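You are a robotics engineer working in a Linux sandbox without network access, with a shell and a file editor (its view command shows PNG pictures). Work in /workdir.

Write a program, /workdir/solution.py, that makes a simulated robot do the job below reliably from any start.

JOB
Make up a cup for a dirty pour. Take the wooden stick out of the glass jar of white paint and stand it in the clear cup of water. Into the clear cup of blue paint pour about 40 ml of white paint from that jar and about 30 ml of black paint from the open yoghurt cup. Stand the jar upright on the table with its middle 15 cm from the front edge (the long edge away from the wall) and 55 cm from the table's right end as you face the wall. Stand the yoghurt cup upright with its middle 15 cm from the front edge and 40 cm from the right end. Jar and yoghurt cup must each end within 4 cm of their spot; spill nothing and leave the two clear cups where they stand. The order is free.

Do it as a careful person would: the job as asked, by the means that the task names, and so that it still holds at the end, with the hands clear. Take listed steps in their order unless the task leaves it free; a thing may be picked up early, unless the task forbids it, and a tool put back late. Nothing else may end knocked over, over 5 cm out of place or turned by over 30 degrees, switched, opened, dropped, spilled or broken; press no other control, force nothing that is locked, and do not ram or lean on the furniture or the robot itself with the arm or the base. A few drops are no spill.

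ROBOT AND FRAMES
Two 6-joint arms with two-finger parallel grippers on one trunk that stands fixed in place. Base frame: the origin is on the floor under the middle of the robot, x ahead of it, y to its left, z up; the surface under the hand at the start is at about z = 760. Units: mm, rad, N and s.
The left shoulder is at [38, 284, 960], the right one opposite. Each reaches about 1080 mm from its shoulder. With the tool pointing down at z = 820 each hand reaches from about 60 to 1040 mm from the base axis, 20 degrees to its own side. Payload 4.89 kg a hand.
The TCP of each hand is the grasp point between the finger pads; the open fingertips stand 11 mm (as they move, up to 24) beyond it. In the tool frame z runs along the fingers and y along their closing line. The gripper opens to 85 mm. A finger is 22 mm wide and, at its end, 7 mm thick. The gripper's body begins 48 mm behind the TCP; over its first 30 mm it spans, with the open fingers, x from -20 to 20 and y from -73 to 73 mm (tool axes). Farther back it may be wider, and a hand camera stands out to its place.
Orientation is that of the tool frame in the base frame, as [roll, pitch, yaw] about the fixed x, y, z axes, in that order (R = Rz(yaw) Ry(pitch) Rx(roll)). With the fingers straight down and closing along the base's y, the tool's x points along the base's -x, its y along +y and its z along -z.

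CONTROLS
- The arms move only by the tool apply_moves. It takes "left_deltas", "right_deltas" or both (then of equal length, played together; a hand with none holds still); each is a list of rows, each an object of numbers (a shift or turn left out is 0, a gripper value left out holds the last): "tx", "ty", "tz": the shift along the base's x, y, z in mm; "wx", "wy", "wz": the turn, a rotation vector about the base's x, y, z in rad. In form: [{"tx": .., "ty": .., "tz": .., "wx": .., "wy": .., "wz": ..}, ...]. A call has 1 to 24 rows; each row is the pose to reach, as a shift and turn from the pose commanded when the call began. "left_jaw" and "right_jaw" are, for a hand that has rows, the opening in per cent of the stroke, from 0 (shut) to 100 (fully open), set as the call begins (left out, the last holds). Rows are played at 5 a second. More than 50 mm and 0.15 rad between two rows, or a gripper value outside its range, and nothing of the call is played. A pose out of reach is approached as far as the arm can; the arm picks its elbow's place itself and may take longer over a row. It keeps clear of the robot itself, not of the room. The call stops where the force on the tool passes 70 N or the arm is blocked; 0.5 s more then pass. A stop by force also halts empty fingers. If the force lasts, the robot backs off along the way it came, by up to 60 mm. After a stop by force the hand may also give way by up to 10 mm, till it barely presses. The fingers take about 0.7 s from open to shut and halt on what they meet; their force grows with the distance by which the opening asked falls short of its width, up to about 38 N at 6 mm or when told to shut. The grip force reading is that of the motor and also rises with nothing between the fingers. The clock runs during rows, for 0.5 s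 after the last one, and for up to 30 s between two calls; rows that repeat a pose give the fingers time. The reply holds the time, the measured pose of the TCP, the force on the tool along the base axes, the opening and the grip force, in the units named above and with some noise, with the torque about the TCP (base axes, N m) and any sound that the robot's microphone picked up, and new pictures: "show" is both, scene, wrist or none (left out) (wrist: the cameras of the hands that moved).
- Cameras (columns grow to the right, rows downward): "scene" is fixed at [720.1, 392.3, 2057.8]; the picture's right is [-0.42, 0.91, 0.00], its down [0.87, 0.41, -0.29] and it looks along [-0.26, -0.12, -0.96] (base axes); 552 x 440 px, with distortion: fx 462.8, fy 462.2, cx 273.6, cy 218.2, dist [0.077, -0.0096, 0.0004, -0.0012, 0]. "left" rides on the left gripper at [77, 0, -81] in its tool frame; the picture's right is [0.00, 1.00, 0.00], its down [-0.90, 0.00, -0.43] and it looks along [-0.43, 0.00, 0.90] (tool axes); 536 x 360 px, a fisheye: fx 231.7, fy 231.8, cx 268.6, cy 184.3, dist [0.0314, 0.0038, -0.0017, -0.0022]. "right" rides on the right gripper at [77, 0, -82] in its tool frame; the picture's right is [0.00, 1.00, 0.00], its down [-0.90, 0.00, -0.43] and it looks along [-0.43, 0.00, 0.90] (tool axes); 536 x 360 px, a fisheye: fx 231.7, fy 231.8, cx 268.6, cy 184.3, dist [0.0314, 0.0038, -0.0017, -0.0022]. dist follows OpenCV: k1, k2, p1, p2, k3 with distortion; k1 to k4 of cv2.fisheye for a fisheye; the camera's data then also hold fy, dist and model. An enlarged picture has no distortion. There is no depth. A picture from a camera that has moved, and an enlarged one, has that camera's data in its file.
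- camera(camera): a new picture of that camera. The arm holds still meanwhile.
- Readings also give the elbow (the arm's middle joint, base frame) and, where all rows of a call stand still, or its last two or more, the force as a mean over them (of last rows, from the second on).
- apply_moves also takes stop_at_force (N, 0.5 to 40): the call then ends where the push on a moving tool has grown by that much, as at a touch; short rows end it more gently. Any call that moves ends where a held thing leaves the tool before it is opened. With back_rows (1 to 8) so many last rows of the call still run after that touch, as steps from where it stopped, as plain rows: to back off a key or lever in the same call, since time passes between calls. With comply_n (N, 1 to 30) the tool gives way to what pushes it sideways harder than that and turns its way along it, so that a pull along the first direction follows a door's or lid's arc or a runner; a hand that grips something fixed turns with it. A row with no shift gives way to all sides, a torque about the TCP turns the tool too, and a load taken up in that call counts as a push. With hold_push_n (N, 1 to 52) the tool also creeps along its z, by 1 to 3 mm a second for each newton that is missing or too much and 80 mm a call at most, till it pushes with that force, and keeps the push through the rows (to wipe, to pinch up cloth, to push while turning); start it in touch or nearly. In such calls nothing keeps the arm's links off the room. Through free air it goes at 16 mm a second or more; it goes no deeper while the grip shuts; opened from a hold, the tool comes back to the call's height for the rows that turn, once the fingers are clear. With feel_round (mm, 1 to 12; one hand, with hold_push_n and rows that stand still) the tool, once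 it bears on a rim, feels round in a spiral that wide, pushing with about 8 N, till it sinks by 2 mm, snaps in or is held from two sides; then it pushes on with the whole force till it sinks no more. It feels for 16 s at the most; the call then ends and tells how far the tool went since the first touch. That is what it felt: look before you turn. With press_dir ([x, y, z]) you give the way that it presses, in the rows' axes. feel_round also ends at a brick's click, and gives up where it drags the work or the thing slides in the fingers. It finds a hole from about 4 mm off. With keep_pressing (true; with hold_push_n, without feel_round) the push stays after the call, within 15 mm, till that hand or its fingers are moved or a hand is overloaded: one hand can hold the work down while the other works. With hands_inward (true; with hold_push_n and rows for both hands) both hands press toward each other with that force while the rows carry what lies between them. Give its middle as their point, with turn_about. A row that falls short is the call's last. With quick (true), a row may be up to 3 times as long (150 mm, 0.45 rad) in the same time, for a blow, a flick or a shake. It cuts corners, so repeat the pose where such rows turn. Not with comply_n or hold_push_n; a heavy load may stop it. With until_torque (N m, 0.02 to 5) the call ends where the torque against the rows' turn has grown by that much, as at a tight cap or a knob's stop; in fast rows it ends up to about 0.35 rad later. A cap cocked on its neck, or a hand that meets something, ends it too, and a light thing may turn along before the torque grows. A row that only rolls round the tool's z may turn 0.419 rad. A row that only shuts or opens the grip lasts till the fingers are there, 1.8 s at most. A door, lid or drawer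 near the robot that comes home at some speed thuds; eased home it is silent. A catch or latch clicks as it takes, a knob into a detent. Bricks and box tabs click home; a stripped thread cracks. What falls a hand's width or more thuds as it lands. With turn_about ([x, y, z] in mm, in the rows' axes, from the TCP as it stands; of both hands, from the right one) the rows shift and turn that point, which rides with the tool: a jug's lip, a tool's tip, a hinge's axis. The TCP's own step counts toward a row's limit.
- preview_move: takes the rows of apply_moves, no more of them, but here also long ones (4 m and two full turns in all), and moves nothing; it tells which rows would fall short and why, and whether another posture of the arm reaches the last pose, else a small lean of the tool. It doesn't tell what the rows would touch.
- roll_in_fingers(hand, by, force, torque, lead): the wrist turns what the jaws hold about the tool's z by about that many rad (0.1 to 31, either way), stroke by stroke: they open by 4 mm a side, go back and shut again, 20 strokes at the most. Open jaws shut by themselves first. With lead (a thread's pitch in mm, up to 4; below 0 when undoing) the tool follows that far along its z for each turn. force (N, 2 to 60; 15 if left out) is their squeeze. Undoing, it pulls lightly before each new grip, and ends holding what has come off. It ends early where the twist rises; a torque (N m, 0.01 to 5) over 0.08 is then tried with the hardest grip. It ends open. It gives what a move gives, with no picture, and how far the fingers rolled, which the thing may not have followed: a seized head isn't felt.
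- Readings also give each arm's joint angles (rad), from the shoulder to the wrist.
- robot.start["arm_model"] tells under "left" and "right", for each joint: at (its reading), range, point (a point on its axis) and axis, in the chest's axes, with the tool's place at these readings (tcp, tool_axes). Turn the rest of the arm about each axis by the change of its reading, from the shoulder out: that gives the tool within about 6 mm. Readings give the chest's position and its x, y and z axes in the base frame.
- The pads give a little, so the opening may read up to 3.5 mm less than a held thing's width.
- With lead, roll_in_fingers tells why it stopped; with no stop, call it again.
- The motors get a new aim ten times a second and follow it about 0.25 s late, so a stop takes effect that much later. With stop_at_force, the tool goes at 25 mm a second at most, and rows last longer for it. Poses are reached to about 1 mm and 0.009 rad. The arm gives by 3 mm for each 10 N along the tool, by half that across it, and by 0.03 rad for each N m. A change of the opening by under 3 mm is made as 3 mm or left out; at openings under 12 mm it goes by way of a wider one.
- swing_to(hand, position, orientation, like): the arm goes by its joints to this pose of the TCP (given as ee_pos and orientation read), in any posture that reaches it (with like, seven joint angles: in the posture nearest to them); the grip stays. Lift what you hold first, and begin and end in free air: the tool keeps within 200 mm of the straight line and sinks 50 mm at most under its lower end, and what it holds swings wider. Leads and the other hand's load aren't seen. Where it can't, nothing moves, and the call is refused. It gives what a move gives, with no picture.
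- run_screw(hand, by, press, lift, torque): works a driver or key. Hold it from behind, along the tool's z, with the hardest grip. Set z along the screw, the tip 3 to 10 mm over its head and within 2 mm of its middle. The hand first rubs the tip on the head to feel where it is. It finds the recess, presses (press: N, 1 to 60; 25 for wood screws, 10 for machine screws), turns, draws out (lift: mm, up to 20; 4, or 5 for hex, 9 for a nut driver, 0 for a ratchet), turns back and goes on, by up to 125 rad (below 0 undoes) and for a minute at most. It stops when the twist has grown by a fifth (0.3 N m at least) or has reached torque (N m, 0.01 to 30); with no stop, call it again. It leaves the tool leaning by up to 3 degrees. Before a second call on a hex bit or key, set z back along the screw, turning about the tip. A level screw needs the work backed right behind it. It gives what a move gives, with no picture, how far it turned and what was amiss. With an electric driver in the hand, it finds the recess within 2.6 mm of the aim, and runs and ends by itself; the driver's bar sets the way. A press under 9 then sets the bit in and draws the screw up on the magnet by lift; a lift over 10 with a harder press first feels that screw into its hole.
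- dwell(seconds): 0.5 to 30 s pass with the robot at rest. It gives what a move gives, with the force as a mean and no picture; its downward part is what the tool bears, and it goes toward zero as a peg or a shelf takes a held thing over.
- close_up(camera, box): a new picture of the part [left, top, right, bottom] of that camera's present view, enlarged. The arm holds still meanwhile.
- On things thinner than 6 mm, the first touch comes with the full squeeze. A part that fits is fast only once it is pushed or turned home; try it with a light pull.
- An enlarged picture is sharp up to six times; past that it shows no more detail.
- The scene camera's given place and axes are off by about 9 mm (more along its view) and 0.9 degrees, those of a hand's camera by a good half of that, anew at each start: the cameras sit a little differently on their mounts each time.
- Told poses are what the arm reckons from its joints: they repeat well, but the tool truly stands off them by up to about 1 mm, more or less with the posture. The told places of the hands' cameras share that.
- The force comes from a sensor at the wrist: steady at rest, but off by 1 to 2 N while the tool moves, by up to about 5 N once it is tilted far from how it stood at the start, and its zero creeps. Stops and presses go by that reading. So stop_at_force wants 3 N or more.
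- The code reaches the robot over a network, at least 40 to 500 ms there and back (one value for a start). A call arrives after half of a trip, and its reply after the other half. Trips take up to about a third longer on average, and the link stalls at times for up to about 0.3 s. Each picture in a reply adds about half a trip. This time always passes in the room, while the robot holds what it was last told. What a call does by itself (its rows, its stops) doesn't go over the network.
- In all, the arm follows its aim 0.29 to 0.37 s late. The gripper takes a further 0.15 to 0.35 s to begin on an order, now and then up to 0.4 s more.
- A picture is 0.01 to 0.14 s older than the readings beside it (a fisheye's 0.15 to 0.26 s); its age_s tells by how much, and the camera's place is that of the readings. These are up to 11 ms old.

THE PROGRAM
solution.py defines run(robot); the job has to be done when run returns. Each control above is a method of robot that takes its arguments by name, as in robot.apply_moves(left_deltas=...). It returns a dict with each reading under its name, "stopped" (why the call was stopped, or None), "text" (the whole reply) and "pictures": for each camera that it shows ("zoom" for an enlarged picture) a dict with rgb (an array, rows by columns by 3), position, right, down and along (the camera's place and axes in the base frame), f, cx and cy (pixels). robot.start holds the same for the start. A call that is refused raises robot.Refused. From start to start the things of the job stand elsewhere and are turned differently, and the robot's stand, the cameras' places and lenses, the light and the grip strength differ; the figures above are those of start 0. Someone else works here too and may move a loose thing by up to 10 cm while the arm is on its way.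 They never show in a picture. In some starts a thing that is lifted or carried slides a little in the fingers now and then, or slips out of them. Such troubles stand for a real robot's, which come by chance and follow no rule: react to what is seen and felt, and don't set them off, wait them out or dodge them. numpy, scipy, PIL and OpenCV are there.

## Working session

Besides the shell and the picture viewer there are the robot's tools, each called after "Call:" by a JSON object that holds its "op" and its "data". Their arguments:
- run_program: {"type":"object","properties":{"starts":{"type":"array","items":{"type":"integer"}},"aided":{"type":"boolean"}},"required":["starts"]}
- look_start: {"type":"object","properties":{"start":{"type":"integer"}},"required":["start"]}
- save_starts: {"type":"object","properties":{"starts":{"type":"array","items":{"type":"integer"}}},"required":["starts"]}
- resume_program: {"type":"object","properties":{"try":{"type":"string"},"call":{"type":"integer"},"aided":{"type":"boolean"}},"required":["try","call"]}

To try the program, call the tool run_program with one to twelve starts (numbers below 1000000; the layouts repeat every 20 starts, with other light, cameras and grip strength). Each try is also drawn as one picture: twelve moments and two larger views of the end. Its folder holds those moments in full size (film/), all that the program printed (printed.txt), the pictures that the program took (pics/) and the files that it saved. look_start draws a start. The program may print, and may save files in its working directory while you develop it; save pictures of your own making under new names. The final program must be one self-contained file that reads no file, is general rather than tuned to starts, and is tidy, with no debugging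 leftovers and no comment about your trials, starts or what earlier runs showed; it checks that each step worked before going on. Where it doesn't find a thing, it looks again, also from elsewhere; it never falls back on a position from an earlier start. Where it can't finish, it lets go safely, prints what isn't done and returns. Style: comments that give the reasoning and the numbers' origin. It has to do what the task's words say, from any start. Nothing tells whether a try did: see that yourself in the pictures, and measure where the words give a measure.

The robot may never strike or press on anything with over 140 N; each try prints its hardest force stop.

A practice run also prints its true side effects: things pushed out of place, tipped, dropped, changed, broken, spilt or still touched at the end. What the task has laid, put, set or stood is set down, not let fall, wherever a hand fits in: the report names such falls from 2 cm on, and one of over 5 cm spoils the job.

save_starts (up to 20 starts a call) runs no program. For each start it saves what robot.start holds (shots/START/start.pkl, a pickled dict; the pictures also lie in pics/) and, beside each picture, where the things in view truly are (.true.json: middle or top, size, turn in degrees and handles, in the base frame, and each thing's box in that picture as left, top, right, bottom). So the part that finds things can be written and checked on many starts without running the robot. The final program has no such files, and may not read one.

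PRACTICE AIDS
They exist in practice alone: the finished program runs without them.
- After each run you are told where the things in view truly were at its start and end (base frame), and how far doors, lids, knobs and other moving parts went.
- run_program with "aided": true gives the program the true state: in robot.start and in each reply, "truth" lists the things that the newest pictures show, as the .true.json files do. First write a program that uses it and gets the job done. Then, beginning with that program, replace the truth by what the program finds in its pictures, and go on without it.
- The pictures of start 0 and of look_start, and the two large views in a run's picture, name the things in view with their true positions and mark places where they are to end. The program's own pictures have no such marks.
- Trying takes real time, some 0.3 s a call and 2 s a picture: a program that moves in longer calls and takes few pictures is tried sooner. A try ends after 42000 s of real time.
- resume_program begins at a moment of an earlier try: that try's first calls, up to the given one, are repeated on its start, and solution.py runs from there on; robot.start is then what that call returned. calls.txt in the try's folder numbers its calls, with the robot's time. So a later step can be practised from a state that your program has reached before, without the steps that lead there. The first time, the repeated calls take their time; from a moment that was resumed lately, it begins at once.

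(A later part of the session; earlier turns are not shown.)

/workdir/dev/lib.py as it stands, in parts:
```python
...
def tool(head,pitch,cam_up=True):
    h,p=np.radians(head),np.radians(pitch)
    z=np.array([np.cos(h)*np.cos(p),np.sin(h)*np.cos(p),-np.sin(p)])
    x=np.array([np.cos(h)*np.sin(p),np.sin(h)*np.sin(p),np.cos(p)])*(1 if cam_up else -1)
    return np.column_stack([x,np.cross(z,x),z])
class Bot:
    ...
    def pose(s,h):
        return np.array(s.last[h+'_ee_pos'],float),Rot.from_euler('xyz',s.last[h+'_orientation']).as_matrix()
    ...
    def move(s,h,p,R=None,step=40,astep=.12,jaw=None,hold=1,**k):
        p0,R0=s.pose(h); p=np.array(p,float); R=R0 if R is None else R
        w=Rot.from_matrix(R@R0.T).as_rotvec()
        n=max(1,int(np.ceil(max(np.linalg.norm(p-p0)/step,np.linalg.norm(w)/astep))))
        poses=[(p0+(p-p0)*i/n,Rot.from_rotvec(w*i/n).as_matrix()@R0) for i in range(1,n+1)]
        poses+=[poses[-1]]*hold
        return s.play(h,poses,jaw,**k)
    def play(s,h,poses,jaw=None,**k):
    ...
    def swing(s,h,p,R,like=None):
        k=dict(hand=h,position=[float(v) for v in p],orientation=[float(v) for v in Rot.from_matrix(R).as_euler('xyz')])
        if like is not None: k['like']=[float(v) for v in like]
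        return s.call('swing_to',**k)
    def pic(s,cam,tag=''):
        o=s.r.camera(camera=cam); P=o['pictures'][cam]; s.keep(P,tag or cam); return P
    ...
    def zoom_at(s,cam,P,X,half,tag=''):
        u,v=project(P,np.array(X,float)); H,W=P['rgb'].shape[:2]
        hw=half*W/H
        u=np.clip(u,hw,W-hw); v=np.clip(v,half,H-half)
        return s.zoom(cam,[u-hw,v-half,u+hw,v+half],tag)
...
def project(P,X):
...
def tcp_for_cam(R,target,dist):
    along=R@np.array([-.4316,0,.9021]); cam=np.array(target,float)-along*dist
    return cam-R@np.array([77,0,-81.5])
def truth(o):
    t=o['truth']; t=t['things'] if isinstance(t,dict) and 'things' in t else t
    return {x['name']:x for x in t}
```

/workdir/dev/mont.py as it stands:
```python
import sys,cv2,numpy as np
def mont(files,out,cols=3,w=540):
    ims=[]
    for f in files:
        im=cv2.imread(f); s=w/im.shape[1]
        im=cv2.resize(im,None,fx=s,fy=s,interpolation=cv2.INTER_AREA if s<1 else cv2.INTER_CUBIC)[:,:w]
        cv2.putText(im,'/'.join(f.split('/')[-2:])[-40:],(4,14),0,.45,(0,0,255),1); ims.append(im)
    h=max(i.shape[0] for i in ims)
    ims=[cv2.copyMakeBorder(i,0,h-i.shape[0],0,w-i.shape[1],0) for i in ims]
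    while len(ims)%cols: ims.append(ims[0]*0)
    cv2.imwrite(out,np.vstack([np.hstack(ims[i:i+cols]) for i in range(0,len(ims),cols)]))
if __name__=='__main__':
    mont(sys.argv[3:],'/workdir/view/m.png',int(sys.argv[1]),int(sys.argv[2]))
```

Call:
{"op": "run_program", "data": {"starts": [0,16], "aided": true}}

```text
start 0: the program ran to its end; ended at 104 s after 38 calls; force stops 0; side effects: none; picture: runs/004_start0/film.png
truly, at the start (base frame, mm): stir stick middle [741.0, 80.0, 824.0], turned -99.0 degrees; mixing cup middle [494.0, 199.0, 801.0], turned 76.0 degrees; paint jar middle [743.0, 89.0, 802.0], turned -90.0 degrees; cup of blue middle [519.0, -296.0, 801.0], turned 169.0 degrees; table front strip top [415.0, 300.0, 760.0], turned -90.0 degrees; yoghurt cup middle [872.0, 52.0, 788.0], turned -90.0 degrees; small riser cup middle [676.0, 255.0, 780.0], turned -90.0 degrees; kitchen scale tare button middle [744.0, -415.0, 779.0], slid to -0.0 (shut 0.0, open 2.0)
truly, at the end (base frame, mm): stir stick middle [741.0, 80.0, 824.0], turned -99.0 degrees; mixing cup middle [494.0, 199.0, 801.0], turned 76.0 degrees; paint jar middle [743.0, 89.0, 802.0], turned -90.0 degrees; cup of blue middle [519.0, -296.0, 801.0], turned 169.0 degrees; table front strip top [415.0, 300.0, 760.0], turned -90.0 degrees; yoghurt cup middle [872.0, 52.0, 788.0], turned -90.0 degrees; small riser cup middle [679.0, 403.0, 780.0], turned -90.0 degrees; kitchen scale tare button middle [744.0, -415.0, 779.0], slid to -0.0 (shut 0.0, open 2.0)
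truly, parts that move: kitchen scale tare button slides from 0 (shut) to 2 (open) mm: -0 at the start, -0 to -0 on the way, -0 at the end
right [ 533.3 -119.8  984.2] [0.302, 0.269, 0.0, 1.641, 1.744, 1.52, 0.297]
right [ 553.3 -137.8  955.4] [0.339, 0.311, 0.0, 1.679, 1.871, 1.702, -0.873]
right [582.2 -58.5 944.7] [0.534, 0.693, 0.0, 1.126, 1.328, 1.948, -0.593]
right [ 609.9 -120.3  950.6] [0.237, 0.641, 0.0, 1.166, 1.297, 1.454, 0.201]
right [ 581.5 -181.3  944.8] [-0.047, 0.305, 0.0, 1.789, 1.831, 1.011, 1.101]
right [548.2 -86.4 952.8] [0.335, 0.284, 0.0, 1.745, 2.032, 1.489, 1.557]
right [ 476.  -119.8  969.6] [0.377, 0.072, 0.0, 1.979, 2.131, 1.602, 0.38]
left [493.3 130.5 984.1] [0.305, 0.178, 0.0, 1.756, 1.766, 1.522, 0.298]
left [513.6 112.6 955.6] [0.265, 0.178, 0.0, 1.88, 2.044, 1.389, 1.485]
left [542.9 191.3 945. ] [-0.066, 0.216, 0.0, 1.902, 1.848, 1.023, 1.082]
left [568.7 129.9 949.7] [0.239, 0.539, 0.0, 1.333, 1.363, 1.456, 0.208]
left [542.7  68.8 945.4] [0.548, 0.607, 0.0, 1.265, 1.37, 1.932, -0.578]
left [507.1 163.  953.5] [0.297, 0.157, 0.0, 1.892, 2.002, 1.649, -0.923]
left [436.8 130.3 969.5] [0.386, -0.017, 0.0, 2.072, 2.131, 1.6, 0.382]
53.8 1 [-0.95, 0.09, 0.17] [0.12, -0.2, -0.24]
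56.6 2 [-0.96, 0.06, 0.17] [0.09, -0.2, -0.28]
61.3 4 [-0.99, 0.06, 0.17] [0.1, -0.18, -0.27]
70.0 8 [-0.97, 0.06, 0.2] [0.1, -0.19, -0.3]
78.8 8 [-0.97, 0.06, 0.18] [0.13, -0.19, -0.32]
87.5 8 [-1.02, 0.01, 0.2] [0.17, -0.17, -0.37]
104.2 16 [-1.06, 0.05, 0.25] [0.16, -0.13, -0.33]

start 16: the program ran to its end; ended at 101 s after 38 calls; force stops 0; side effects: none; picture: runs/004_start16/film.png
truly, at the start (base frame, mm): stir stick middle [841.0, 130.0, 824.0], turned -99.0 degrees; mixing cup middle [588.0, 245.0, 801.0], turned -161.0 degrees; paint jar middle [843.0, 139.0, 802.0], turned -90.0 degrees; cup of blue middle [712.0, -192.0, 801.0], turned 90.0 degrees; table front strip top [515.0, 350.0, 760.0], turned -90.0 degrees; yoghurt cup middle [972.0, 102.0, 788.0], turned -90.0 degrees; small riser cup middle [776.0, 305.0, 780.0], turned -90.0 degrees; small riser cup middle [779.0, 453.0, 780.0], turned -90.0 degrees; flower painting middle [881.0, 377.0, 805.0], turned -91.0 degrees; kitchen scale tare button middle [844.0, -365.0, 779.0], slid to -0.0 (shut 0.0, open 2.0); round drip tray middle [875.0, 381.0, 770.0], turned -90.0 degrees
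truly, at the end (base frame, mm): stir stick middle [841.0, 130.0, 824.0], turned -99.0 degrees; mixing cup middle [588.0, 245.0, 801.0], turned -161.0 degrees; paint jar middle [843.0, 139.0, 802.0], turned -90.0 degrees; cup of blue middle [712.0, -192.0, 801.0], turned 90.0 degrees; table front strip top [515.0, 350.0, 760.0], turned -90.0 degrees; yoghurt cup middle [972.0, 102.0, 788.0], turned -90.0 degrees
truly, parts that move: kitchen scale tare button slides from 0 (shut) to 2 (open) mm: -0 at the start, -0 to -0 on the way, -0 at the end
right [ 533.2 -119.9  984.4] [0.3, 0.271, 0.0, 1.639, 1.74, 1.518, 0.297]
right [ 553.4 -137.2  955.3] [0.342, 0.309, 0.0, 1.684, 1.883, 1.707, -0.871]
right [582.4 -58.6 944.8] [0.531, 0.696, 0.0, 1.119, 1.319, 1.939, -0.595]
right [ 609.6 -120.2  950.8] [0.237, 0.646, 0.0, 1.157, 1.285, 1.454, 0.201]
right [ 581.7 -181.5  945.1] [-0.045, 0.302, 0.0, 1.794, 1.84, 1.014, 1.105]
right [548.4 -87.1 952.4] [0.333, 0.286, 0.0, 1.744, 2.025, 1.484, 1.555]
right [ 476.2 -119.8  969.1] [0.379, 0.072, 0.0, 1.983, 2.14, 1.606, 0.375]
left [493.  130.3 984.3] [0.304, 0.176, 0.0, 1.758, 1.768, 1.518, 0.298]
left [513.6 112.2 955.6] [0.269, 0.18, 0.0, 1.876, 2.04, 1.396, 1.489]
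left [542.9 191.9 945.4] [-0.072, 0.215, 0.0, 1.906, 1.847, 1.014, 1.07]
left [568.9 129.7 949.4] [0.239, 0.545, 0.0, 1.325, 1.354, 1.457, 0.213]
left [542.3  68.4 945.4] [0.548, 0.604, 0.0, 1.272, 1.377, 1.932, -0.578]
left [507.6 164.  952.8] [0.29, 0.159, 0.0, 1.89, 1.995, 1.639, -0.934]
left [436.4 129.8 969.8] [0.389, -0.019, 0.0, 2.073, 2.138, 1.606, 0.393]
51.3 1 [0.39, -0.15, 0.1] [-0.17, -0.25, 0.05]
54.0 2 [0.41, -0.14, 0.09] [-0.2, -0.24, 0.04]
58.6 4 [0.39, -0.17, 0.11] [-0.2, -0.24, 0.01]
67.3 8 [0.37, -0.19, 0.08] [-0.19, -0.27, 0.0]
76.0 8 [0.42, -0.16, 0.07] [-0.23, -0.28, 0.02]
84.7 8 [0.39, -0.13, 0.02] [-0.25, -0.27, 0.04]
101.4 16 [0.36, -0.14, -0.02] [-0.26, -0.29, 0.0]
```

```bash
cd /workdir/dev; cat > cal.py <<'EOF'
from scipy.optimize import least_squares
TABLE_Z=760.
def rays(P,uv):
    uv=np.asarray(uv,float)
    a=(uv[...,0]-P['cx'])/P['f']; b=(uv[...,1]-P['cy'])/P.get('fy',P['f'])
    if P.get('model')=='fisheye':
        k=P['dist']; td=np.hypot(a,b)+1e-9; t=td.copy()
        for _ in range(8): t=td/(1+k[0]*t**2+k[1]*t**4+k[2]*t**6+k[3]*t**8)
        a,b,c=a/td*np.sin(t),b/td*np.sin(t),np.cos(t)
    else:
        c=np.ones_like(a)
    d=a[...,None]*P['right']+b[...,None]*P['down']+c[...,None]*P['along']
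    return d/np.linalg.norm(d,axis=-1,keepdims=True)
def on_plane(P,uv,z):
    d=rays(P,uv); return P['position']+d*((z-P['position'][2])/d[...,2])[...,None]
def corrected(P,c):
    A=np.column_stack([P['right'],P['down'],P['along']])
    B=A@Rot.from_rotvec(c[3:6]).as_matrix()
    return dict(P,position=P['position']+A@c[:3],right=B[:,0],down=B[:,1],along=B[:,2])
def sample(P,X,img=None):
    uv=project(P,X).astype(np.float32)
    img=P['rgb'] if img is None else img
    return cv2.remap(img,uv[...,0],uv[...,1],cv2.INTER_LINEAR,borderMode=cv2.BORDER_CONSTANT,borderValue=0)
def grid(c,half,z,step=1.):
    s=np.arange(-half,half+step/2,step)
    x,y=np.meshgrid(c[0]+s,c[1]+s,indexing='ij')
    return np.dstack([x,y,np.full_like(x,z)])
def free_view(P):
    H,W=P['rgb'].shape[:2]; u,v=np.meshgrid(np.arange(W),np.arange(H))
    a=(u-P['cx'])/P['f']; b=(v-P['cy'])/P['f']
    m=(np.hypot(a,b)<1.05)&(u>2)&(u<W-3)&(v>2)&(v<H-3)
    m&=~((b>.1)&(np.abs(a)>.25))&(b<.52)
    return m.astype(np.float32)
def calibrate(pics,centre,half=260,dbg=False):
    c=np.zeros(7); c[6]=TABLE_Z; r=13
    for reach in (18,5,3):
        X=grid(centre,half,c[6]); cams=[corrected(P,c) for P in pics]; ims=[];oks=[]
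        for P in cams:
            g=np.log(sample(P,X,P['rgb'].astype(np.float32))+20)
            ims.append(cv2.GaussianBlur(g,(0,0),1.5)-cv2.GaussianBlur(g,(0,0),6))
            ok=(sample(P,X,free_view(P))>.99)&(np.linalg.norm(X-P['position'],axis=-1)<480)
            oks.append(cv2.erode(ok.astype(np.uint8),np.ones((2*r+9,2*r+9),np.uint8),borderValue=0))
        pairs=[]
        for i in range(len(cams)):
            strength=sum(cv2.cornerMinEigenVal(np.ascontiguousarray(ims[i][...,k]),13) for k in range(3))*oks[i]
            peak=(strength==cv2.dilate(strength,np.ones((25,25),np.uint8)))&(strength>2e-6)
            for a,b in np.argwhere(peak):
                m=r+reach
                if min(a,b)<m or max(a,b)>=len(X)-m: continue
                for j in range(i+1,len(cams)):
                    if not oks[j][a,b]: continue
                    s=cv2.matchTemplate(ims[j][a-m:a+m+1,b-m:b+m+1],ims[i][a-r:a+r+1,b-r:b+r+1],cv2.TM_CCOEFF_NORMED)
                    p,q=np.unravel_index(s.argmax(),s.shape)
                    if s[p,q]<.85 or min(p,q)==0 or max(p,q)==2*reach: continue
                    sub=lambda l,m,h:(l-h)/(2*(l-2*m+h)-1e-9)
                    d=np.array([p-reach+sub(*s[p-1:p+2,q]),q-reach+sub(*s[p,q-1:q+2]),0])
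                    pairs.append((i,j,*project(cams[i],X[a,b]),*project(cams[j],X[a,b]+d)))
        pairs=np.array(pairs); I,J=pairs[:,0].astype(int),pairs[:,1].astype(int)
        def gaps(c):
            out=np.zeros((len(pairs),2))
            for k,P in enumerate(pics):
                Q=corrected(P,c)
                out[I==k]+=on_plane(Q,pairs[I==k,2:4],c[6])[:,:2]
                out[J==k]-=on_plane(Q,pairs[J==k,4:6],c[6])[:,:2]
            return out
        prior=np.array([5,5,5,.01,.01,.01,1.]); c0=np.r_[np.zeros(6),TABLE_Z]
        for scale in (4,1.5,.6):
            c=least_squares(lambda c:np.r_[gaps(c).ravel(),.5*(c-c0)/prior],c,loss='cauchy',f_scale=scale,x_scale=prior).x
        e=np.linalg.norm(gaps(c),axis=1)
        if dbg: print(reach,len(e),(e<1.5).sum(),'med',np.median(e).round(2),c[:3],np.degrees(c[3:6]),c[6].round(2))
    return c,(e<1.5).sum()
EOF
cat > t_cal.py <<'EOF'
exec(open('/workdir/dev/lib.py').read()); exec(open('/workdir/dev/cal.py').read())
import glob
for run in ('004_start0','004_start16'):
  for h,cen in (('right',[560,-120]),('left',[520,130])):
    pics=[pickle.load(open(f,'rb')) for f in sorted(glob.glob(f'/workdir/runs/{run}/p*cal_{h}.pkl'))]
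    print(run,h); t=time.time(); c,n=calibrate(pics,cen,dbg=True); print(time.time()-t)
    for sub in ([0,2,4],[0,1,3,5],[1,2,4,5],[0,2,4,6]):
        c,n=calibrate([pics[i] for i in sub],cen); print('   ',sub,n,c[:3],np.degrees(c[3:6]),c[6].round(2))
EOF
python3 t_cal.py
```

```text
004_start0 right
18 133 113 med 0.58 [-0.99  1.39 -6.47] [-0.17 -0.6  -0.71] 760.97
5 145 136 med 0.54 [-1.11  1.45 -8.83] [-0.16 -0.58 -0.76] 760.86
3 149 142 med 0.53 [-1.15  1.37 -8.59] [-0.17 -0.57 -0.78] 760.83
4.940860986709595
    [0, 2, 4] 20 [-0.68  3.2  -1.84] [ 0.15 -0.61 -0.5 ] 760.79
    [0, 1, 3, 5] 33 [-1.87  1.38 -8.44] [-0.15 -0.47 -0.56] 760.14
    [1, 2, 4, 5] 44 [-1.12  0.76 -0.75] [-0.28 -0.57 -0.77] 760.91
    [0, 2, 4, 6] 47 [-0.8   2.52 -2.4 ] [ 0.04 -0.62 -0.97] 760.8
004_start0 left
18 220 160 med 0.73 [ 1.8  -0.17 -0.43] [-0.01 -0.14 -0.04] 760.85
5 226 176 med 0.71 [ 2.1  -0.29 -6.67] [-0.04 -0.19 -0.26] 761.02
3 193 168 med 0.6 [ 2.   -0.33 -4.87] [-0.04 -0.17 -0.27] 761.0
4.464794158935547
    [0, 2, 4] 23 [ 1.43  1.22 -0.93] [ 0.22 -0.05  0.47] 760.72
    [0, 1, 3, 5] 48 [ 1.87 -0.79 -8.12] [-0.13 -0.15 -0.2 ] 761.47Traceback (most recent call last):
  File "/workdir/dev/t_cal.py", line 8, in <module>
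    c,n=calibrate([pics[i] for i in sub],cen); print('   ',sub,n,c[:3],np.degrees(c[3:6]),c[6].round(2))
        ~~~~~~~~~^^^^^^^^^^^^^^^^^^^^^^^^^^^^
  File "<string>", line 58, in calibrate
IndexError: too many indices for array: array is 1-dimensional, but 2 were indexed
```

```bash
cd /workdir/dev; cat > t_f.py <<'EOF'
exec(open('/workdir/dev/lib.py').read()); exec(open('/workdir/dev/cal.py').read())
out=[]
for s,h in ((0,'right'),(0,'left'),(3,'right'),(4,'left')):
    d=pickle.load(open(f'/workdir/shots/{s}/start.pkl','rb')); P=d['pictures'][h]
    p=np.array(d[h+'_ee_pos']); R=Rot.from_euler('xyz',d[h+'_orientation']).as_matrix()
    print(R.T@(P['position']-p),R.T@P['along'],P['f'],P['cx'],P['cy'])
    im=cv2.resize((255*(P['rgb'][...,::-1]/255.)**.6).astype(np.uint8),None,fx=4,fy=4,interpolation=cv2.INTER_CUBIC)
    for sy in (-1,1):
        for X in ([11,42.6,11],[-11,42.6,11],[11,49.6,11],[11,42.6,-26],[-11,42.6,-26]):
            uv=project(P,p+R@(np.array(X)*[1,sy,1])); cv2.circle(im,tuple(((uv+.5)*4-.5).round().astype(int)),2,(0,0,255),-1)
    out.append(im[800:1440,300:1850])
cv2.imwrite('/workdir/view/m.png',np.vstack(out[:2]))
EOF
python3 t_f.py
```

```text
[ 76.4   -0.12 -82.1 ] [-0.43 -0.    0.9 ] 231.7 268.6 184.3
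[ 76.7    0.41 -82.1 ] [-0.43  0.    0.9 ] 231.7 268.6 184.3
[ 76.6    0.43 -81.9 ] [-0.43 -0.    0.9 ] 231.7 268.6 184.3
[ 77.4   0.1 -82.2] [-0.43 -0.    0.9 ] 231.7 268.6 184.3
```

View /workdir/view/m.png

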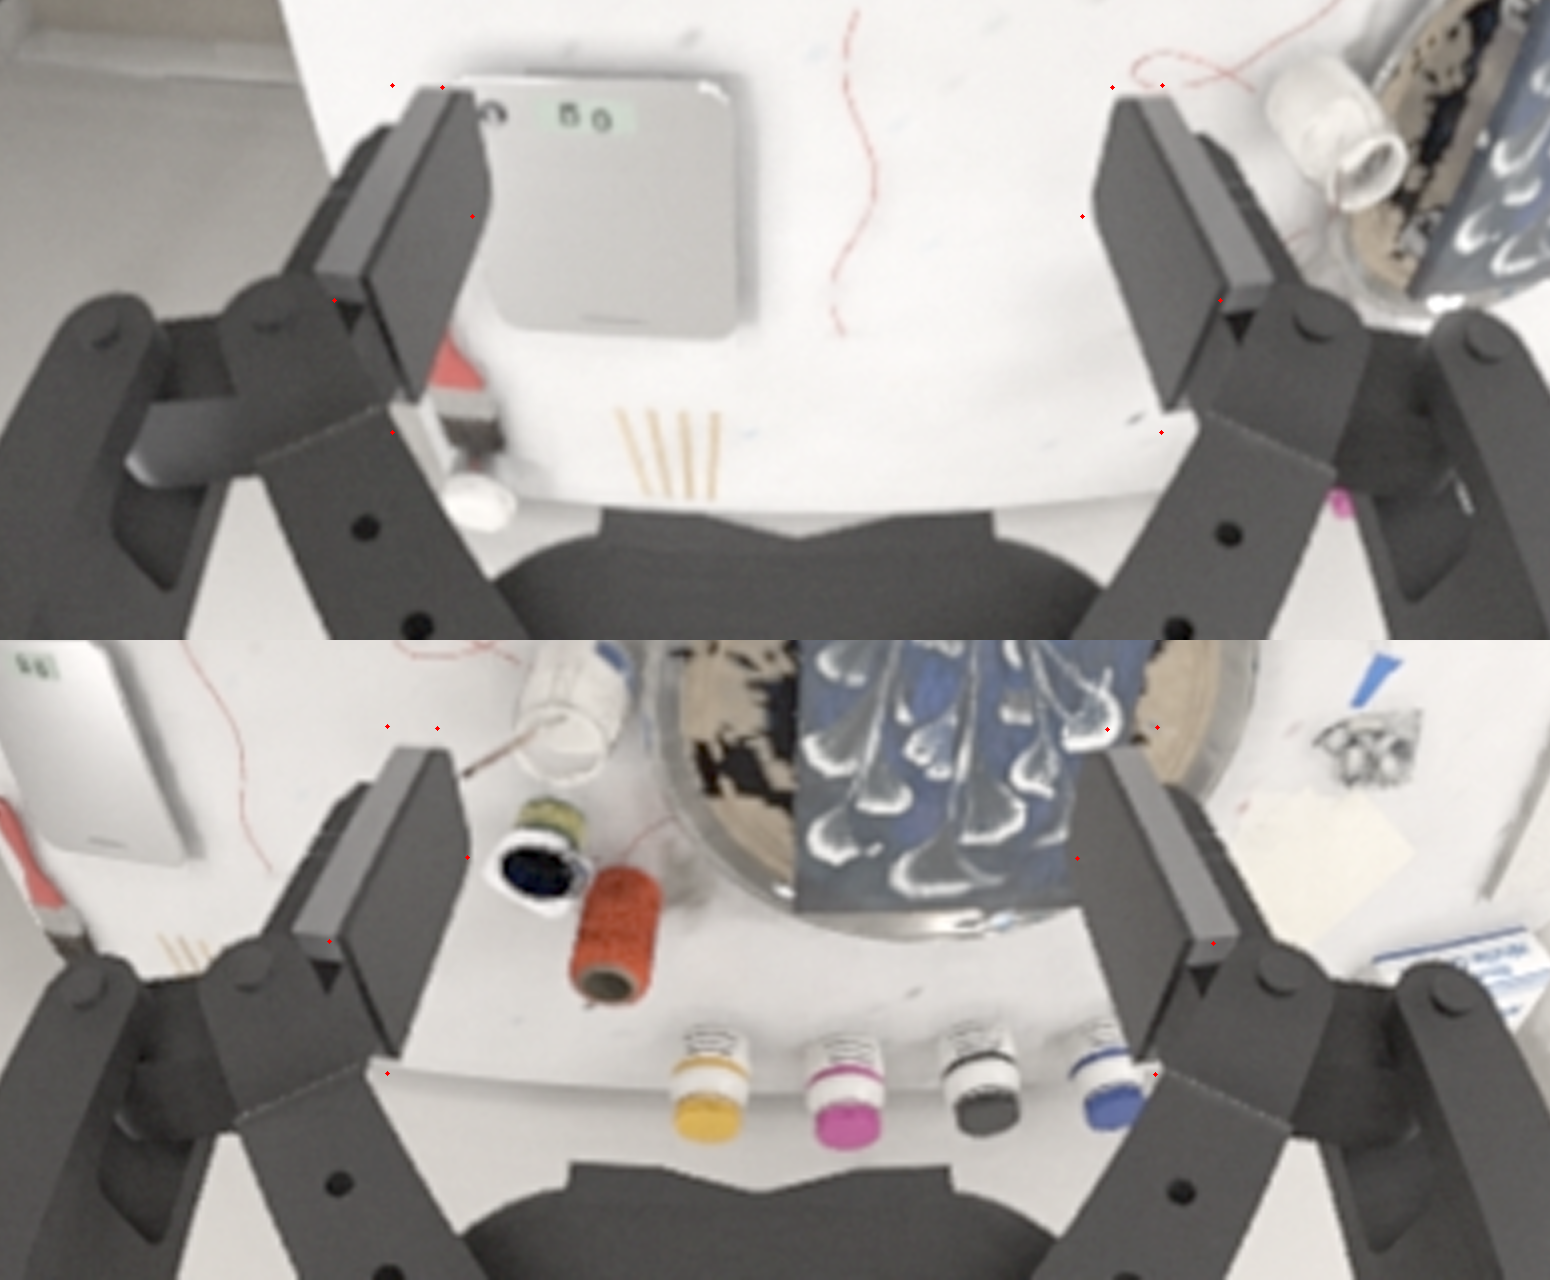

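```bash
cd /workdir/dev; cat > fcal.py <<'EOF'
def finger_edges(half,tip=11.,th=7.,w=11.):
    """points, outward directions"""
    pts=[];out=[];kind=[]
    for s in (-1,1):
        for y in np.linspace(2,5,4): pts.append([w-1.2,s*(half+y),tip]); out.append([0,s,0]); kind.append(0)
        for x in np.linspace(-6,7,8): pts.append([x,s*half,tip]); out.append([1,0,0]); kind.append(1)
        for z in np.linspace(tip-32,tip-6,12): pts.append([-w,s*half,z]); out.append([0,0,1]); kind.append(2)
        for z in np.linspace(tip-7,tip-4,3): pts.append([w,s*(half+th),z]); out.append([0,0,1]); kind.append(3)
    return np.array(pts,float),np.array(out,float),np.array(kind)
def fcal(P,p,R,opening,dbg=False,**k):
    pts,tan,kind=finger_edges(opening/2,**k)
    mid=pts*[0,0,0]+np.c_[np.zeros(len(pts)),np.sign(pts[:,1])*(opening/2+3),np.full(len(pts),-5.)]
    X=p+pts@R.T; g=P['rgb'].astype(np.float32).mean(2)
    c=np.zeros(6); prior=np.array([3,3,3,.005,.005,.005])
    def normals(Q):
        uv=project(Q,X); t=project(Q,X+tan@R.T)-uv; n=np.c_[t[:,1],-t[:,0]]; n/=np.linalg.norm(n,axis=1)[:,None]
        n*=np.sign(((uv-project(Q,p+mid@R.T))*n).sum(1))[:,None]
        return uv,n
    def look(uv): return cv2.remap(g,uv[...,0].astype(np.float32),uv[...,1].astype(np.float32),cv2.INTER_LINEAR)
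    best=-1e9
    uv,n=normals(P)
    sh=np.stack(np.meshgrid(np.arange(-20,21),np.arange(-20,21)),-1).reshape(-1,1,2)
    for dz in range(-9,10,2):
        uv,n=normals(corrected(P,np.array([0,0,dz,0,0,0.])))
        o,i=look(uv+sh+1.5*n),look(uv+sh-1.5*n)
        s=np.clip((o-i)/(o+i+20),-.3,.3).mean(1)
        if s.max()>best: best=s.max(); start=(uv+sh[s.argmax()],n)
    uv,n=start; s=np.arange(-3,3.01,.25)
    for it in range(3):
        prof=look(uv[:,None]+s[None,:,None]*n[:,None]); d=prof[:,4:]-prof[:,:-4]; d=np.clip(d-.4*d.max(1,keepdims=True),0,None)
        off=(d*s[2:-2]).sum(1)/(d.sum(1)+1e-6); ok=(prof[:,-4]-prof[:,3])>40
        seen=uv+off[:,None]*n
        res=lambda c:((project(corrected(P,c),X)-seen)*n).sum(1)
        c=least_squares(lambda c:np.r_[res(c)[ok]/1.,c/prior],c,loss='soft_l1',f_scale=.5,x_scale=prior).x
        r=res(c); uv,n=normals(corrected(P,c))
    return c,ok.sum(),[np.median(r[ok&(kind==k)]) for k in range(4)],np.std(r[ok])
EOF
cat > t_f.py <<'EOF'
for f in ('lib','cal','fcal'): exec(open(f'/workdir/dev/{f}.py').read())
import warnings; warnings.simplefilter('ignore')
A=[]
for s in range(20):
  d=pickle.load(open(f'/workdir/shots/{s}/start.pkl','rb'))
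  for h in ('right','left'):
    P=d['pictures'][h]
    p=np.array(d[h+'_ee_pos']); R=Rot.from_euler('xyz',d[h+'_orientation']).as_matrix()
    c,n,r,sd=fcal(P,p,R,d[h+'_opening']); A.append(np.r_[c[:3],np.degrees(c[3:]),r])
    print(s,h,c[:3],np.degrees(c[3:]),n,np.array(r),round(sd,2))
print(np.nanmean(A,0),np.nanstd(A,0))
EOF
python3 t_f.py
```

```text
0 right [-2.41  0.12 -4.22] [ 0.1  -0.08 -0.59] 52 [ 0.5  -0.31  0.5   0.41] 0.45
0 left [ 0.78 -1.62 -4.85] [ 0.09 -0.06  0.03] 41 [ 1.1  -0.36  0.28  0.74] 0.54
1 right [-1.81  3.51 -0.63] [ 0.07 -0.07  0.12] 54 [ 0.71 -0.3   0.45  0.24] 0.49
1 left [ 0.49 -2.55  4.92] [0.03 0.1  0.05] 36 [-0.84  0.19  0.01  0.81] 0.4
2 right [-3.23  0.2  -3.4 ] [ 0.05 -0.2  -0.04] 47 [ 0.43 -0.34  0.37  0.07] 0.44
2 left [2.44 3.37 8.18] [0.08 0.07 0.64] 34 [ 0.79 -0.22  0.31  0.51] 0.43
3 right [ 2.38 -0.5  -0.52] [0.21 0.1  0.23] 54 [ 0.62 -0.42  0.42  0.3 ] 0.44
3 left [-3.79 -0.41 -1.04] [0.24 0.01 0.34] 54 [ 0.72 -0.41  0.54  0.25] 0.59
4 right [-0.52 -2.62  4.91] [0.8  0.01 0.03] 53 [ 0.71 -0.36  0.53  0.29] 0.47
4 left [-2.85 -5.65  9.12] [ 0.16 -0.06 -0.49] 44 [ 1.67 -0.28  0.28  0.89] 0.66
5 right [-3.01  1.45  5.25] [ 0.2  -0.02  0.03] 53 [ 0.65 -0.34  0.5   0.27] 0.42
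5 left [-1.69 -0.44 -7.46] [ 0.12 -0.06  0.22] 40 [ 1.27 -0.25  0.35  1.03] 0.54
6 right [-1.68  1.11 -4.56] [ 0.02 -0.11 -0.15] 44 [ 0.24 -0.24  0.3  -0.25] 0.47
6 left [-3.86  0.03 -6.44] [ 0.07 -0.13 -0.1 ] 43 [ 0.3  -0.19  0.24  0.37] 0.39
7 right [ 4.86  0.79 -8.25] [0.12 0.09 0.04] 53 [ 0.46 -0.29  0.56  0.65] 0.42
7 left [ 0.01 -4.21 10.53] [0.06 0.11 0.17] 33 [ 0.37 -0.38  0.26 -0.16] 0.48
8 right [ 4.77  2.04 -4.04] [ 0.08  0.03 -0.21] 52 [ 0.59 -0.41  0.38  0.19] 0.39
8 left [-1.62  0.79 -3.2 ] [ 0.1  -0.03  0.25] 39 [ 0.71 -0.33  0.37  0.26] 0.47
9 right [ 4.03  1.63 -3.76] [ 0.17  0.03 -0.01] 53 [ 0.57 -0.36  0.54  0.63] 0.45
9 left [ 0.58 -1.04 -2.45] [ 0.11 -0.01  0.09] 42 [ 1.16 -0.36  0.26  0.26] 0.51
10 right [ 1.33  1.89 -0.8 ] [0.15 0.05 0.12] 53 [ 0.67 -0.34  0.53  0.41] 0.45
10 left [-2.86 -2.88 -6.15] [ 0.1  -0.05  0.02] 33 [ 1.37 -0.12  0.28  0.65] 0.45
11 right [ 0.22 -2.22  2.94] [ 0.1  -0.01  0.08] 48 [ 0.61 -0.3   0.42  0.02] 0.43
11 left [ -2.47   0.57 -11.83] [ 0.03 -0.03  0.05] 29 [ 0.75 -0.27  0.44  0.32] 0.43
12 right [-1.18 -3.38 -1.07] [ 0.06 -0.13 -0.47] 42 [ 0.39 -0.27  0.26 -0.01] 0.4
12 left [-0.71  4.43  9.1 ] [ 0.14 -0.07  0.12] 41 [ 1.41 -0.32  0.37  0.85] 0.55
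13 right [ 2.48 -3.04 -1.47] [ 0.21  0.   -0.34] 50 [ 0.71 -0.38  0.33  0.45] 0.46
13 left [ 1.01  3.19 -6.92] [ 0.08 -0.03 -0.06] 44 [ 0.63 -0.57  0.33  0.49] 0.49
14 right [ 0.97 -0.66  3.51] [0.31 0.04 0.13] 53 [ 0.74 -0.24  0.57  0.29] 0.56
14 left [ 3.45 -0.05  6.83] [ 0.12 -0.07 -0.08] 34 [ 0.98 -0.35  0.29  0.81] 0.45
15 right [ 1.29  4.87 -0.05] [0.1  0.05 0.01] 51 [ 0.95 -0.43  0.43  0.4 ] 0.5
15 left [ 5.19  0.49 10.4 ] [0.08 0.01 0.11] 42 [ 1.13 -0.27  0.2   0.49] 0.46
16 right [-6.81 -0.18  5.87] [ 0.08 -0.01  0.11] 51 [ 0.43 -0.22  0.2  -0.35] 0.48
16 left [-3.14  5.63 -3.68] [0.04 0.07 0.07] 39 [ 0.72 -0.38  0.46  0.5 ] 0.54
17 right [-0.63 -6.41 10.58] [ 0.07 -0.56 -0.12] 51 [ 0.55 -0.23  0.38 -0.23] 0.66
17 left [2.36 1.18 3.8 ] [0.11 0.15 0.19] 45 [ 0.61 -0.39  0.48  0.28] 0.42
18 right [ 0.17 -2.34 -0.67] [0.47 0.06 0.6 ] 52 [ 0.53 -0.34  0.53  0.3 ] 0.49
18 left [ 2.03 -1.59 -2.77] [ 0.09 -0.07 -0.16] 33 [ 0.63 -0.41  0.38  0.79] 0.43
19 right [ 3.18  1.4  -2.8 ] [ 0.02 -0.02 -0.35] 47 [ 0.35 -0.28  0.51  0.1 ] 0.36
19 left [ 2.42  7.   -2.62] [0.08 0.08 0.22] 48 [ 0.73 -0.29  0.37  0.42] 0.4
[ 0.05  0.1   0.01  0.13 -0.02  0.02  0.69 -0.31  0.38  0.37] [2.73 2.86 5.72 0.14 0.11 0.25 0.4  0.11 0.12 0.32]
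```

```bash
cd /workdir/dev; cat > e3.py <<'EOF'
def unit(h): return np.array([np.cos(np.radians(h)),np.sin(np.radians(h)),0.])
UP=np.array([0,0,1.])
def pour_pose(cup,head,pitch,tilt,grip_h,back,H,r_lip,outline,inset=10):
    f=unit(head); t=np.radians(tilt)
    a=UP*np.cos(t)+f*np.sin(t); e=f*np.cos(t)-UP*np.sin(t); side=np.cross(UP,f)
    ang=np.linspace(0,2*np.pi,36)
    pts=np.concatenate([(z-H)*a+(r*np.cos(ang)-r_lip)[:,None]*e+(r*np.sin(ang))[:,None]*side for z,r in outline])-inset*f
    m=np.hypot(pts[:,0],pts[:,1])<44
    lip=np.r_[cup[:2],841+7-pts[m,2].min()]-inset*f
    R=tool(head,pitch+tilt)
    return lip-r_lip*e-(H-grip_h)*a-back*R[:,2],R,lip
JAR=[(z,32.5 if z<68 else 28) for z in range(0,85,4)]
def run(robot):
    b=Bot(robot); T=truth(robot.start)
    C={k:np.array(v['centre']) for k,v in T.items() if 'centre' in v}
    blue,jar,yog,wat=C['cup of blue'],C['paint jar'],C['yoghurt cup'],C['mixing cup']
    b.move('left',[450,480,1100])
    b.move('right',[500,-150,1050]); b.pic('right','fcal')
    st=T['stir stick']; d=unit(st['yaw'])*np.cos(np.radians(58))+UP*np.sin(np.radians(58))
    top=C['stir stick']+70*d
    z=-d; x=unit(st['yaw']-90); R=np.column_stack([x,np.cross(z,x),z]); print(R)
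    nrm=R[:,1]*np.sign(R[2,1])
    g=top+4*d+1*nrm
    b.move('right',g+70*d,R,jaw=40); P=b.pic('right','pre'); b.zoom_at('right',P,top-30*d,60,'prez')
    b.move('right',g,R,step=15); P=b.pic('right','at');b.zoom_at('right',P,top-30*d,60,'atz')
    o=b.move('right',g,R,jaw=0,hold=6); print(o['text'])
    b.move('right',g+100*d+[0,0,15],R,step=15)
    P=b.pic('right','out'); b.zoom_at('right',P,b.pose('right')[0]-80*d,70,'outz')
    robot.dwell(seconds=3)
    foot=np.r_[wat[:2],764]-unit(st['yaw'])*15
    g2=foot+144*d
    b.move('right',g2+100*d+[0,0,15],R,step=25)
    P=b.pic('right','over'); b.zoom_at('right',P,b.pose('right')[0]-140*d,70,'overz')
    b.move('right',g2+100*d,R)
    o=b.move('right',g2,R,step=12); print(o['text'])
    b.move('right',g2,R,jaw=30,hold=5)
    b.move('right',g2+60*d,R,step=15); P=b.pic('right','rel'); b.zoom_at('right',P,g2-80*d,70,'relz')
    b.move('right',[600,0,1020],tool(110,90),jaw=100)
    head,pitch=50,40
    R=tool(head,pitch); g=np.r_[jar[:2],760+42]-6*R[:,2]
    b.move('right',g-90*R[:,2]+[0,0,60],R); b.move('right',g-90*R[:,2],R)
    P=b.pic('right','jpre'); b.zoom_at('right',P,jar,70,'jprez')
    b.move('right',g,R,step=15)
    o=b.move('right',g,R,jaw=60,hold=6); print(o['text'])
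    b.move('right',g+[0,0,40],R,step=8)
    b.pic('right','held'); print(robot.dwell(seconds=2)['text'])
    b.move('right',g+[0,0,110],R,step=15)
    head=65
    p,R,lip=pour_pose(blue,head,pitch,0,42,6,84,24,JAR)
    b.move('right',p+[0,0,15],R,step=20,astep=.06)
    Ro=tool(-50,50,False); po=tcp_for_cam(Ro,blue+[0,0,10],270)
    b.move('left',po+[0,60,150],Ro); b.move('left',po,Ro)
    PO=b.pic('left','obs'); b.zoom_at('left',PO,blue+[0,0,25],65,'o0')
    b.play('right',[pour_pose(blue,head,pitch,t,42,6,84,24,JAR)[:2] for t in range(0,41,3)])
    for t in range(40,66,3):
        p,R,lip=pour_pose(blue,head,pitch,t,42,6,84,24,JAR)
        o=b.move('right',p,R,astep=.02); print(t,o['t'],lip,o['right_joint angles'])
        b.zoom_at('left',PO,blue+[0,0,25],65,f'o{t}'); b.pic('right',f'r{t}')
    for k in range(3):
        print(robot.dwell(seconds=2)['t']); b.zoom_at('left',PO,blue+[0,0,25],65,f'w{k}')
    b.play('right',[pour_pose(blue,head,pitch,t,42,6,84,24,JAR)[:2] for t in range(63,-1,-3)])
    b.zoom_at('left',PO,blue+[0,0,25],65,f'end')
    b.move('left',po+[0,60,150],Ro); b.move('left',[450,480,1100],tool(0,90,False))
    R=tool(75,pitch); g=np.array([T['table front strip']['top'][0]+15,T['table front strip']['top'][1]-300,802])-6*R[:,2]
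    b.move('right',g+[0,0,105],R,step=20,astep=.06); b.move('right',g+[0,0,12],R,step=15)
    o=b.move('right',g+[0,0,-6],R,step=2,stop_at_force=5); print(o['text'],g)
    b.move('right',b.pose('right')[0],R,jaw=100,hold=6)
    b.move('right',g-90*R[:,2],R,step=15); b.pic('right','set'); b.move('right',g-90*R[:,2]+[0,0,100],R)
EOF
cat lib.py e3.py > ../solution.py
```

```text
(no output)
```

Call:
{"op": "run_program", "data": {"starts": [0], "aided": true}}

```text
start 0: the program ran to its end; ended at 130 s after 85 calls; force stops 0; side effects: none; picture: runs/005_start0/film.png
truly, at the start (base frame, mm): stir stick middle [741.0, 80.0, 824.0], turned -99.0 degrees; mixing cup middle [494.0, 199.0, 801.0], turned 76.0 degrees; paint jar middle [743.0, 89.0, 802.0], turned -90.0 degrees; cup of blue middle [519.0, -296.0, 801.0], turned 169.0 degrees; table front strip top [415.0, 300.0, 760.0], turned -90.0 degrees; yoghurt cup middle [872.0, 52.0, 788.0], turned -90.0 degrees; small riser cup middle [676.0, 255.0, 780.0], turned -90.0 degrees; kitchen scale tare button middle [744.0, -415.0, 779.0], slid to -0.0 (shut 0.0, open 2.0)
truly, at the end (base frame, mm): stir stick middle [438.0, -5.0, 826.0], turned -58.0 degrees; mixing cup middle [494.0, 199.0, 801.0], turned 76.0 degrees; paint jar middle [430.0, 0.0, 802.0], turned -63.0 degrees; cup of blue middle [519.0, -296.0, 801.0], turned 169.0 degrees; table front strip top [415.0, 300.0, 760.0], turned -90.0 degrees; yoghurt cup middle [872.0, 52.0, 788.0], turned -90.0 degrees; pulling string middle [709.0, 30.0, 761.0]; small riser cup middle [679.0, 403.0, 780.0], turned -90.0 degrees
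truly, parts that move: kitchen scale tare button slides from 0 (shut) to 2 (open) mm: -0 at the start, -0 to -0 on the way, -0 at the end
.06]
left_torque: [0.0, -0.01, 0.01]
left_opening: 85.2
left_grip_force: 0.1
left_joint angles: [-0.499, -0.288, 0.0, 1.923, 1.637, 1.571, -0.499]
left_elbow: [-41.9, 356.1, 1368.1]
right_ee_pos: [740.0, 85.6, 846.0]
right_orientation: [-3.142, -0.871, 0.878]
right_wrist_force: [-4.6, -3.8, -5.2]
right_mean force: [-4.66, -3.7, -5.31]
right_torque: [0.49, -0.59, -0.1]
right_opening: 64.4
right_grip_force: 37.7
right_joint angles: [0.372, 0.89, 0.0, 1.539, 3.234, 1.192, 2.8]
right_elbow: [364.9, -293.1, 1226.8]
chest position: [0.0, -0.2, 960.1]
chest axes: [[1.0, 0.0, -0.0001], [0.0, 1.0, 0.0], [0.0001, 0.0, 1.0]]
40 72.5 [ 514.77 -305.06  899.43] [-0.244, 0.014, 0.0, 2.286, 2.325, 1.398, 1.765]
43 75.0 [ 514.77 -305.06  894.75] [-0.213, 0.026, 0.0, 2.272, 2.325, 1.454, 1.796]
46 77.4 [ 514.77 -305.06  890.24] [-0.182, 0.042, 0.0, 2.255, 2.314, 1.504, 1.824]
49 79.8 [ 514.77 -305.06  888.53] [-0.155, 0.052, 0.0, 2.236, 2.292, 1.553, 1.852]
52 82.3 [ 514.77 -305.06  884.25] [-0.129, 0.068, 0.0, 2.222, 2.283, 1.6, 1.883]
55 84.7 [ 514.77 -305.06  880.2 ] [-0.096, 0.089, 0.0, 2.197, 2.253, 1.656, 1.911]
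58 87.1 [ 514.77 -305.06  878.52] [-0.072, 0.101, 0.0, 2.182, 2.236, 1.7, 1.937]
61 89.5 [ 514.77 -305.06  874.83] [-0.044, 0.122, 0.0, 2.159, 2.206, 1.747, 1.969]
64 92.0 [ 514.77 -305.06  873.17] [-0.021, 0.14, 0.0, 2.135, 2.171, 1.792, 1.998]
95.5
98.6
101.7
STOP apply_moves stopped in row 8 (right hand): the force on the tool changed by as much as was asked; the commanded pose now lies on the row's line, as far along as the tool got
t: 123.5
left_ee_pos: [449.7, 479.9, 1100.2]
left_orientation: [3.14, 0.0, 3.14]
left_wrist_force: [-0.2, 0.1, 0.1]
left_torque: [-0.02, -0.04, 0.0]
left_opening: 85.2
left_grip_force: 0.1
left_joint angles: [-0.497, -0.288, 0.0, 1.923, 1.635, 1.573, -0.501]
left_elbow: [-42.0, 356.1, 1368.1]
right_ee_pos: [428.8, -4.3, 807.0]
right_orientation: [3.14, -0.871, 1.311]
right_wrist_force: [-4.3, -2.9, -4.3]
right_torque: [0.38, -0.42, -0.31]
right_opening: 64.4
right_grip_force: 37.6
right_joint angles: [0.293, 0.644, 0.0, 2.407, 3.609, 0.862, 2.337]
right_elbow: [302.1, -339.8, 1300.0]
right joints allow a turn about the tool's z of: [0.698, -5.411]
chest position: [-0.1, -0.2, 960.1]
chest axes: [[1.0, 0.0, 0.0], [0.0, 1.0, 0.0], [0.0, 0.0, 1.0]]
stopped in row 8 (right hand): the force on the tool changed by as much as was asked; the commanded pose now lies on the row's line, as far along as the tool got [428.81  -4.44 805.86]
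```

```bash
cd /workdir; head -50 runs/005_start0/printed.txt | grep -v left_ ; python3 dev/mont.py 4 450 runs/005_start0/p00[1-9]*.png runs/005_start0/p01[0-2]*.png
```

```text
[[-0.99  0.13  0.08]
 [ 0.16  0.84  0.52]
 [ 0.    0.53 -0.85]]
t: 13.4
right_ee_pos: [735.3, 41.8, 887.4]
right_orientation: [2.583, -0.003, 2.983]
right_wrist_force: [-3.3, -2.6, 1.7]
right_mean force: [-3.21, -2.4, 0.81]
right_torque: [0.17, -0.33, -0.13]
right_opening: 1.6
right_grip_force: 30.4
right_joint angles: [0.29, 0.756, 0.0, 1.356, 2.374, 1.072, 0.517]
right_elbow: [337.9, -330.0, 1269.1]
right joints allow a turn about the tool's z of: [2.443, -3.491]
chest position: [-0.1, -0.2, 960.1]
chest axes: [[1.0, 0.0, 0.0], [0.0, 1.0, 0.0], [0.0, 0.0, 1.0]]
STOP apply_moves stopped in row 5 (right hand): the held thing left the tool; the commanded pose is now the measured one
t: 27.8
right_ee_pos: [484.1, 138.2, 885.9]
right_orientation: [2.583, 0.0, 2.988]
right_wrist_force: [-2.1, -1.6, -0.4]
right_torque: [0.17, -0.24, -0.09]
right_opening: 0.0
right_grip_force: 27.2
right_joint angles: [0.588, 0.511, 0.0, 1.848, 2.758, 1.169, 0.824]
right_elbow: [229.0, -299.2, 1331.0]
right joints allow a turn about the tool's z of: [2.094, -3.84]
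chest position: [-0.1, -0.2, 960.1]
chest axes: [[1.0, 0.0, 0.0], [0.0, 1.0, 0.0], [0.0, 0.0, 1.0]]
t: 46.1
```

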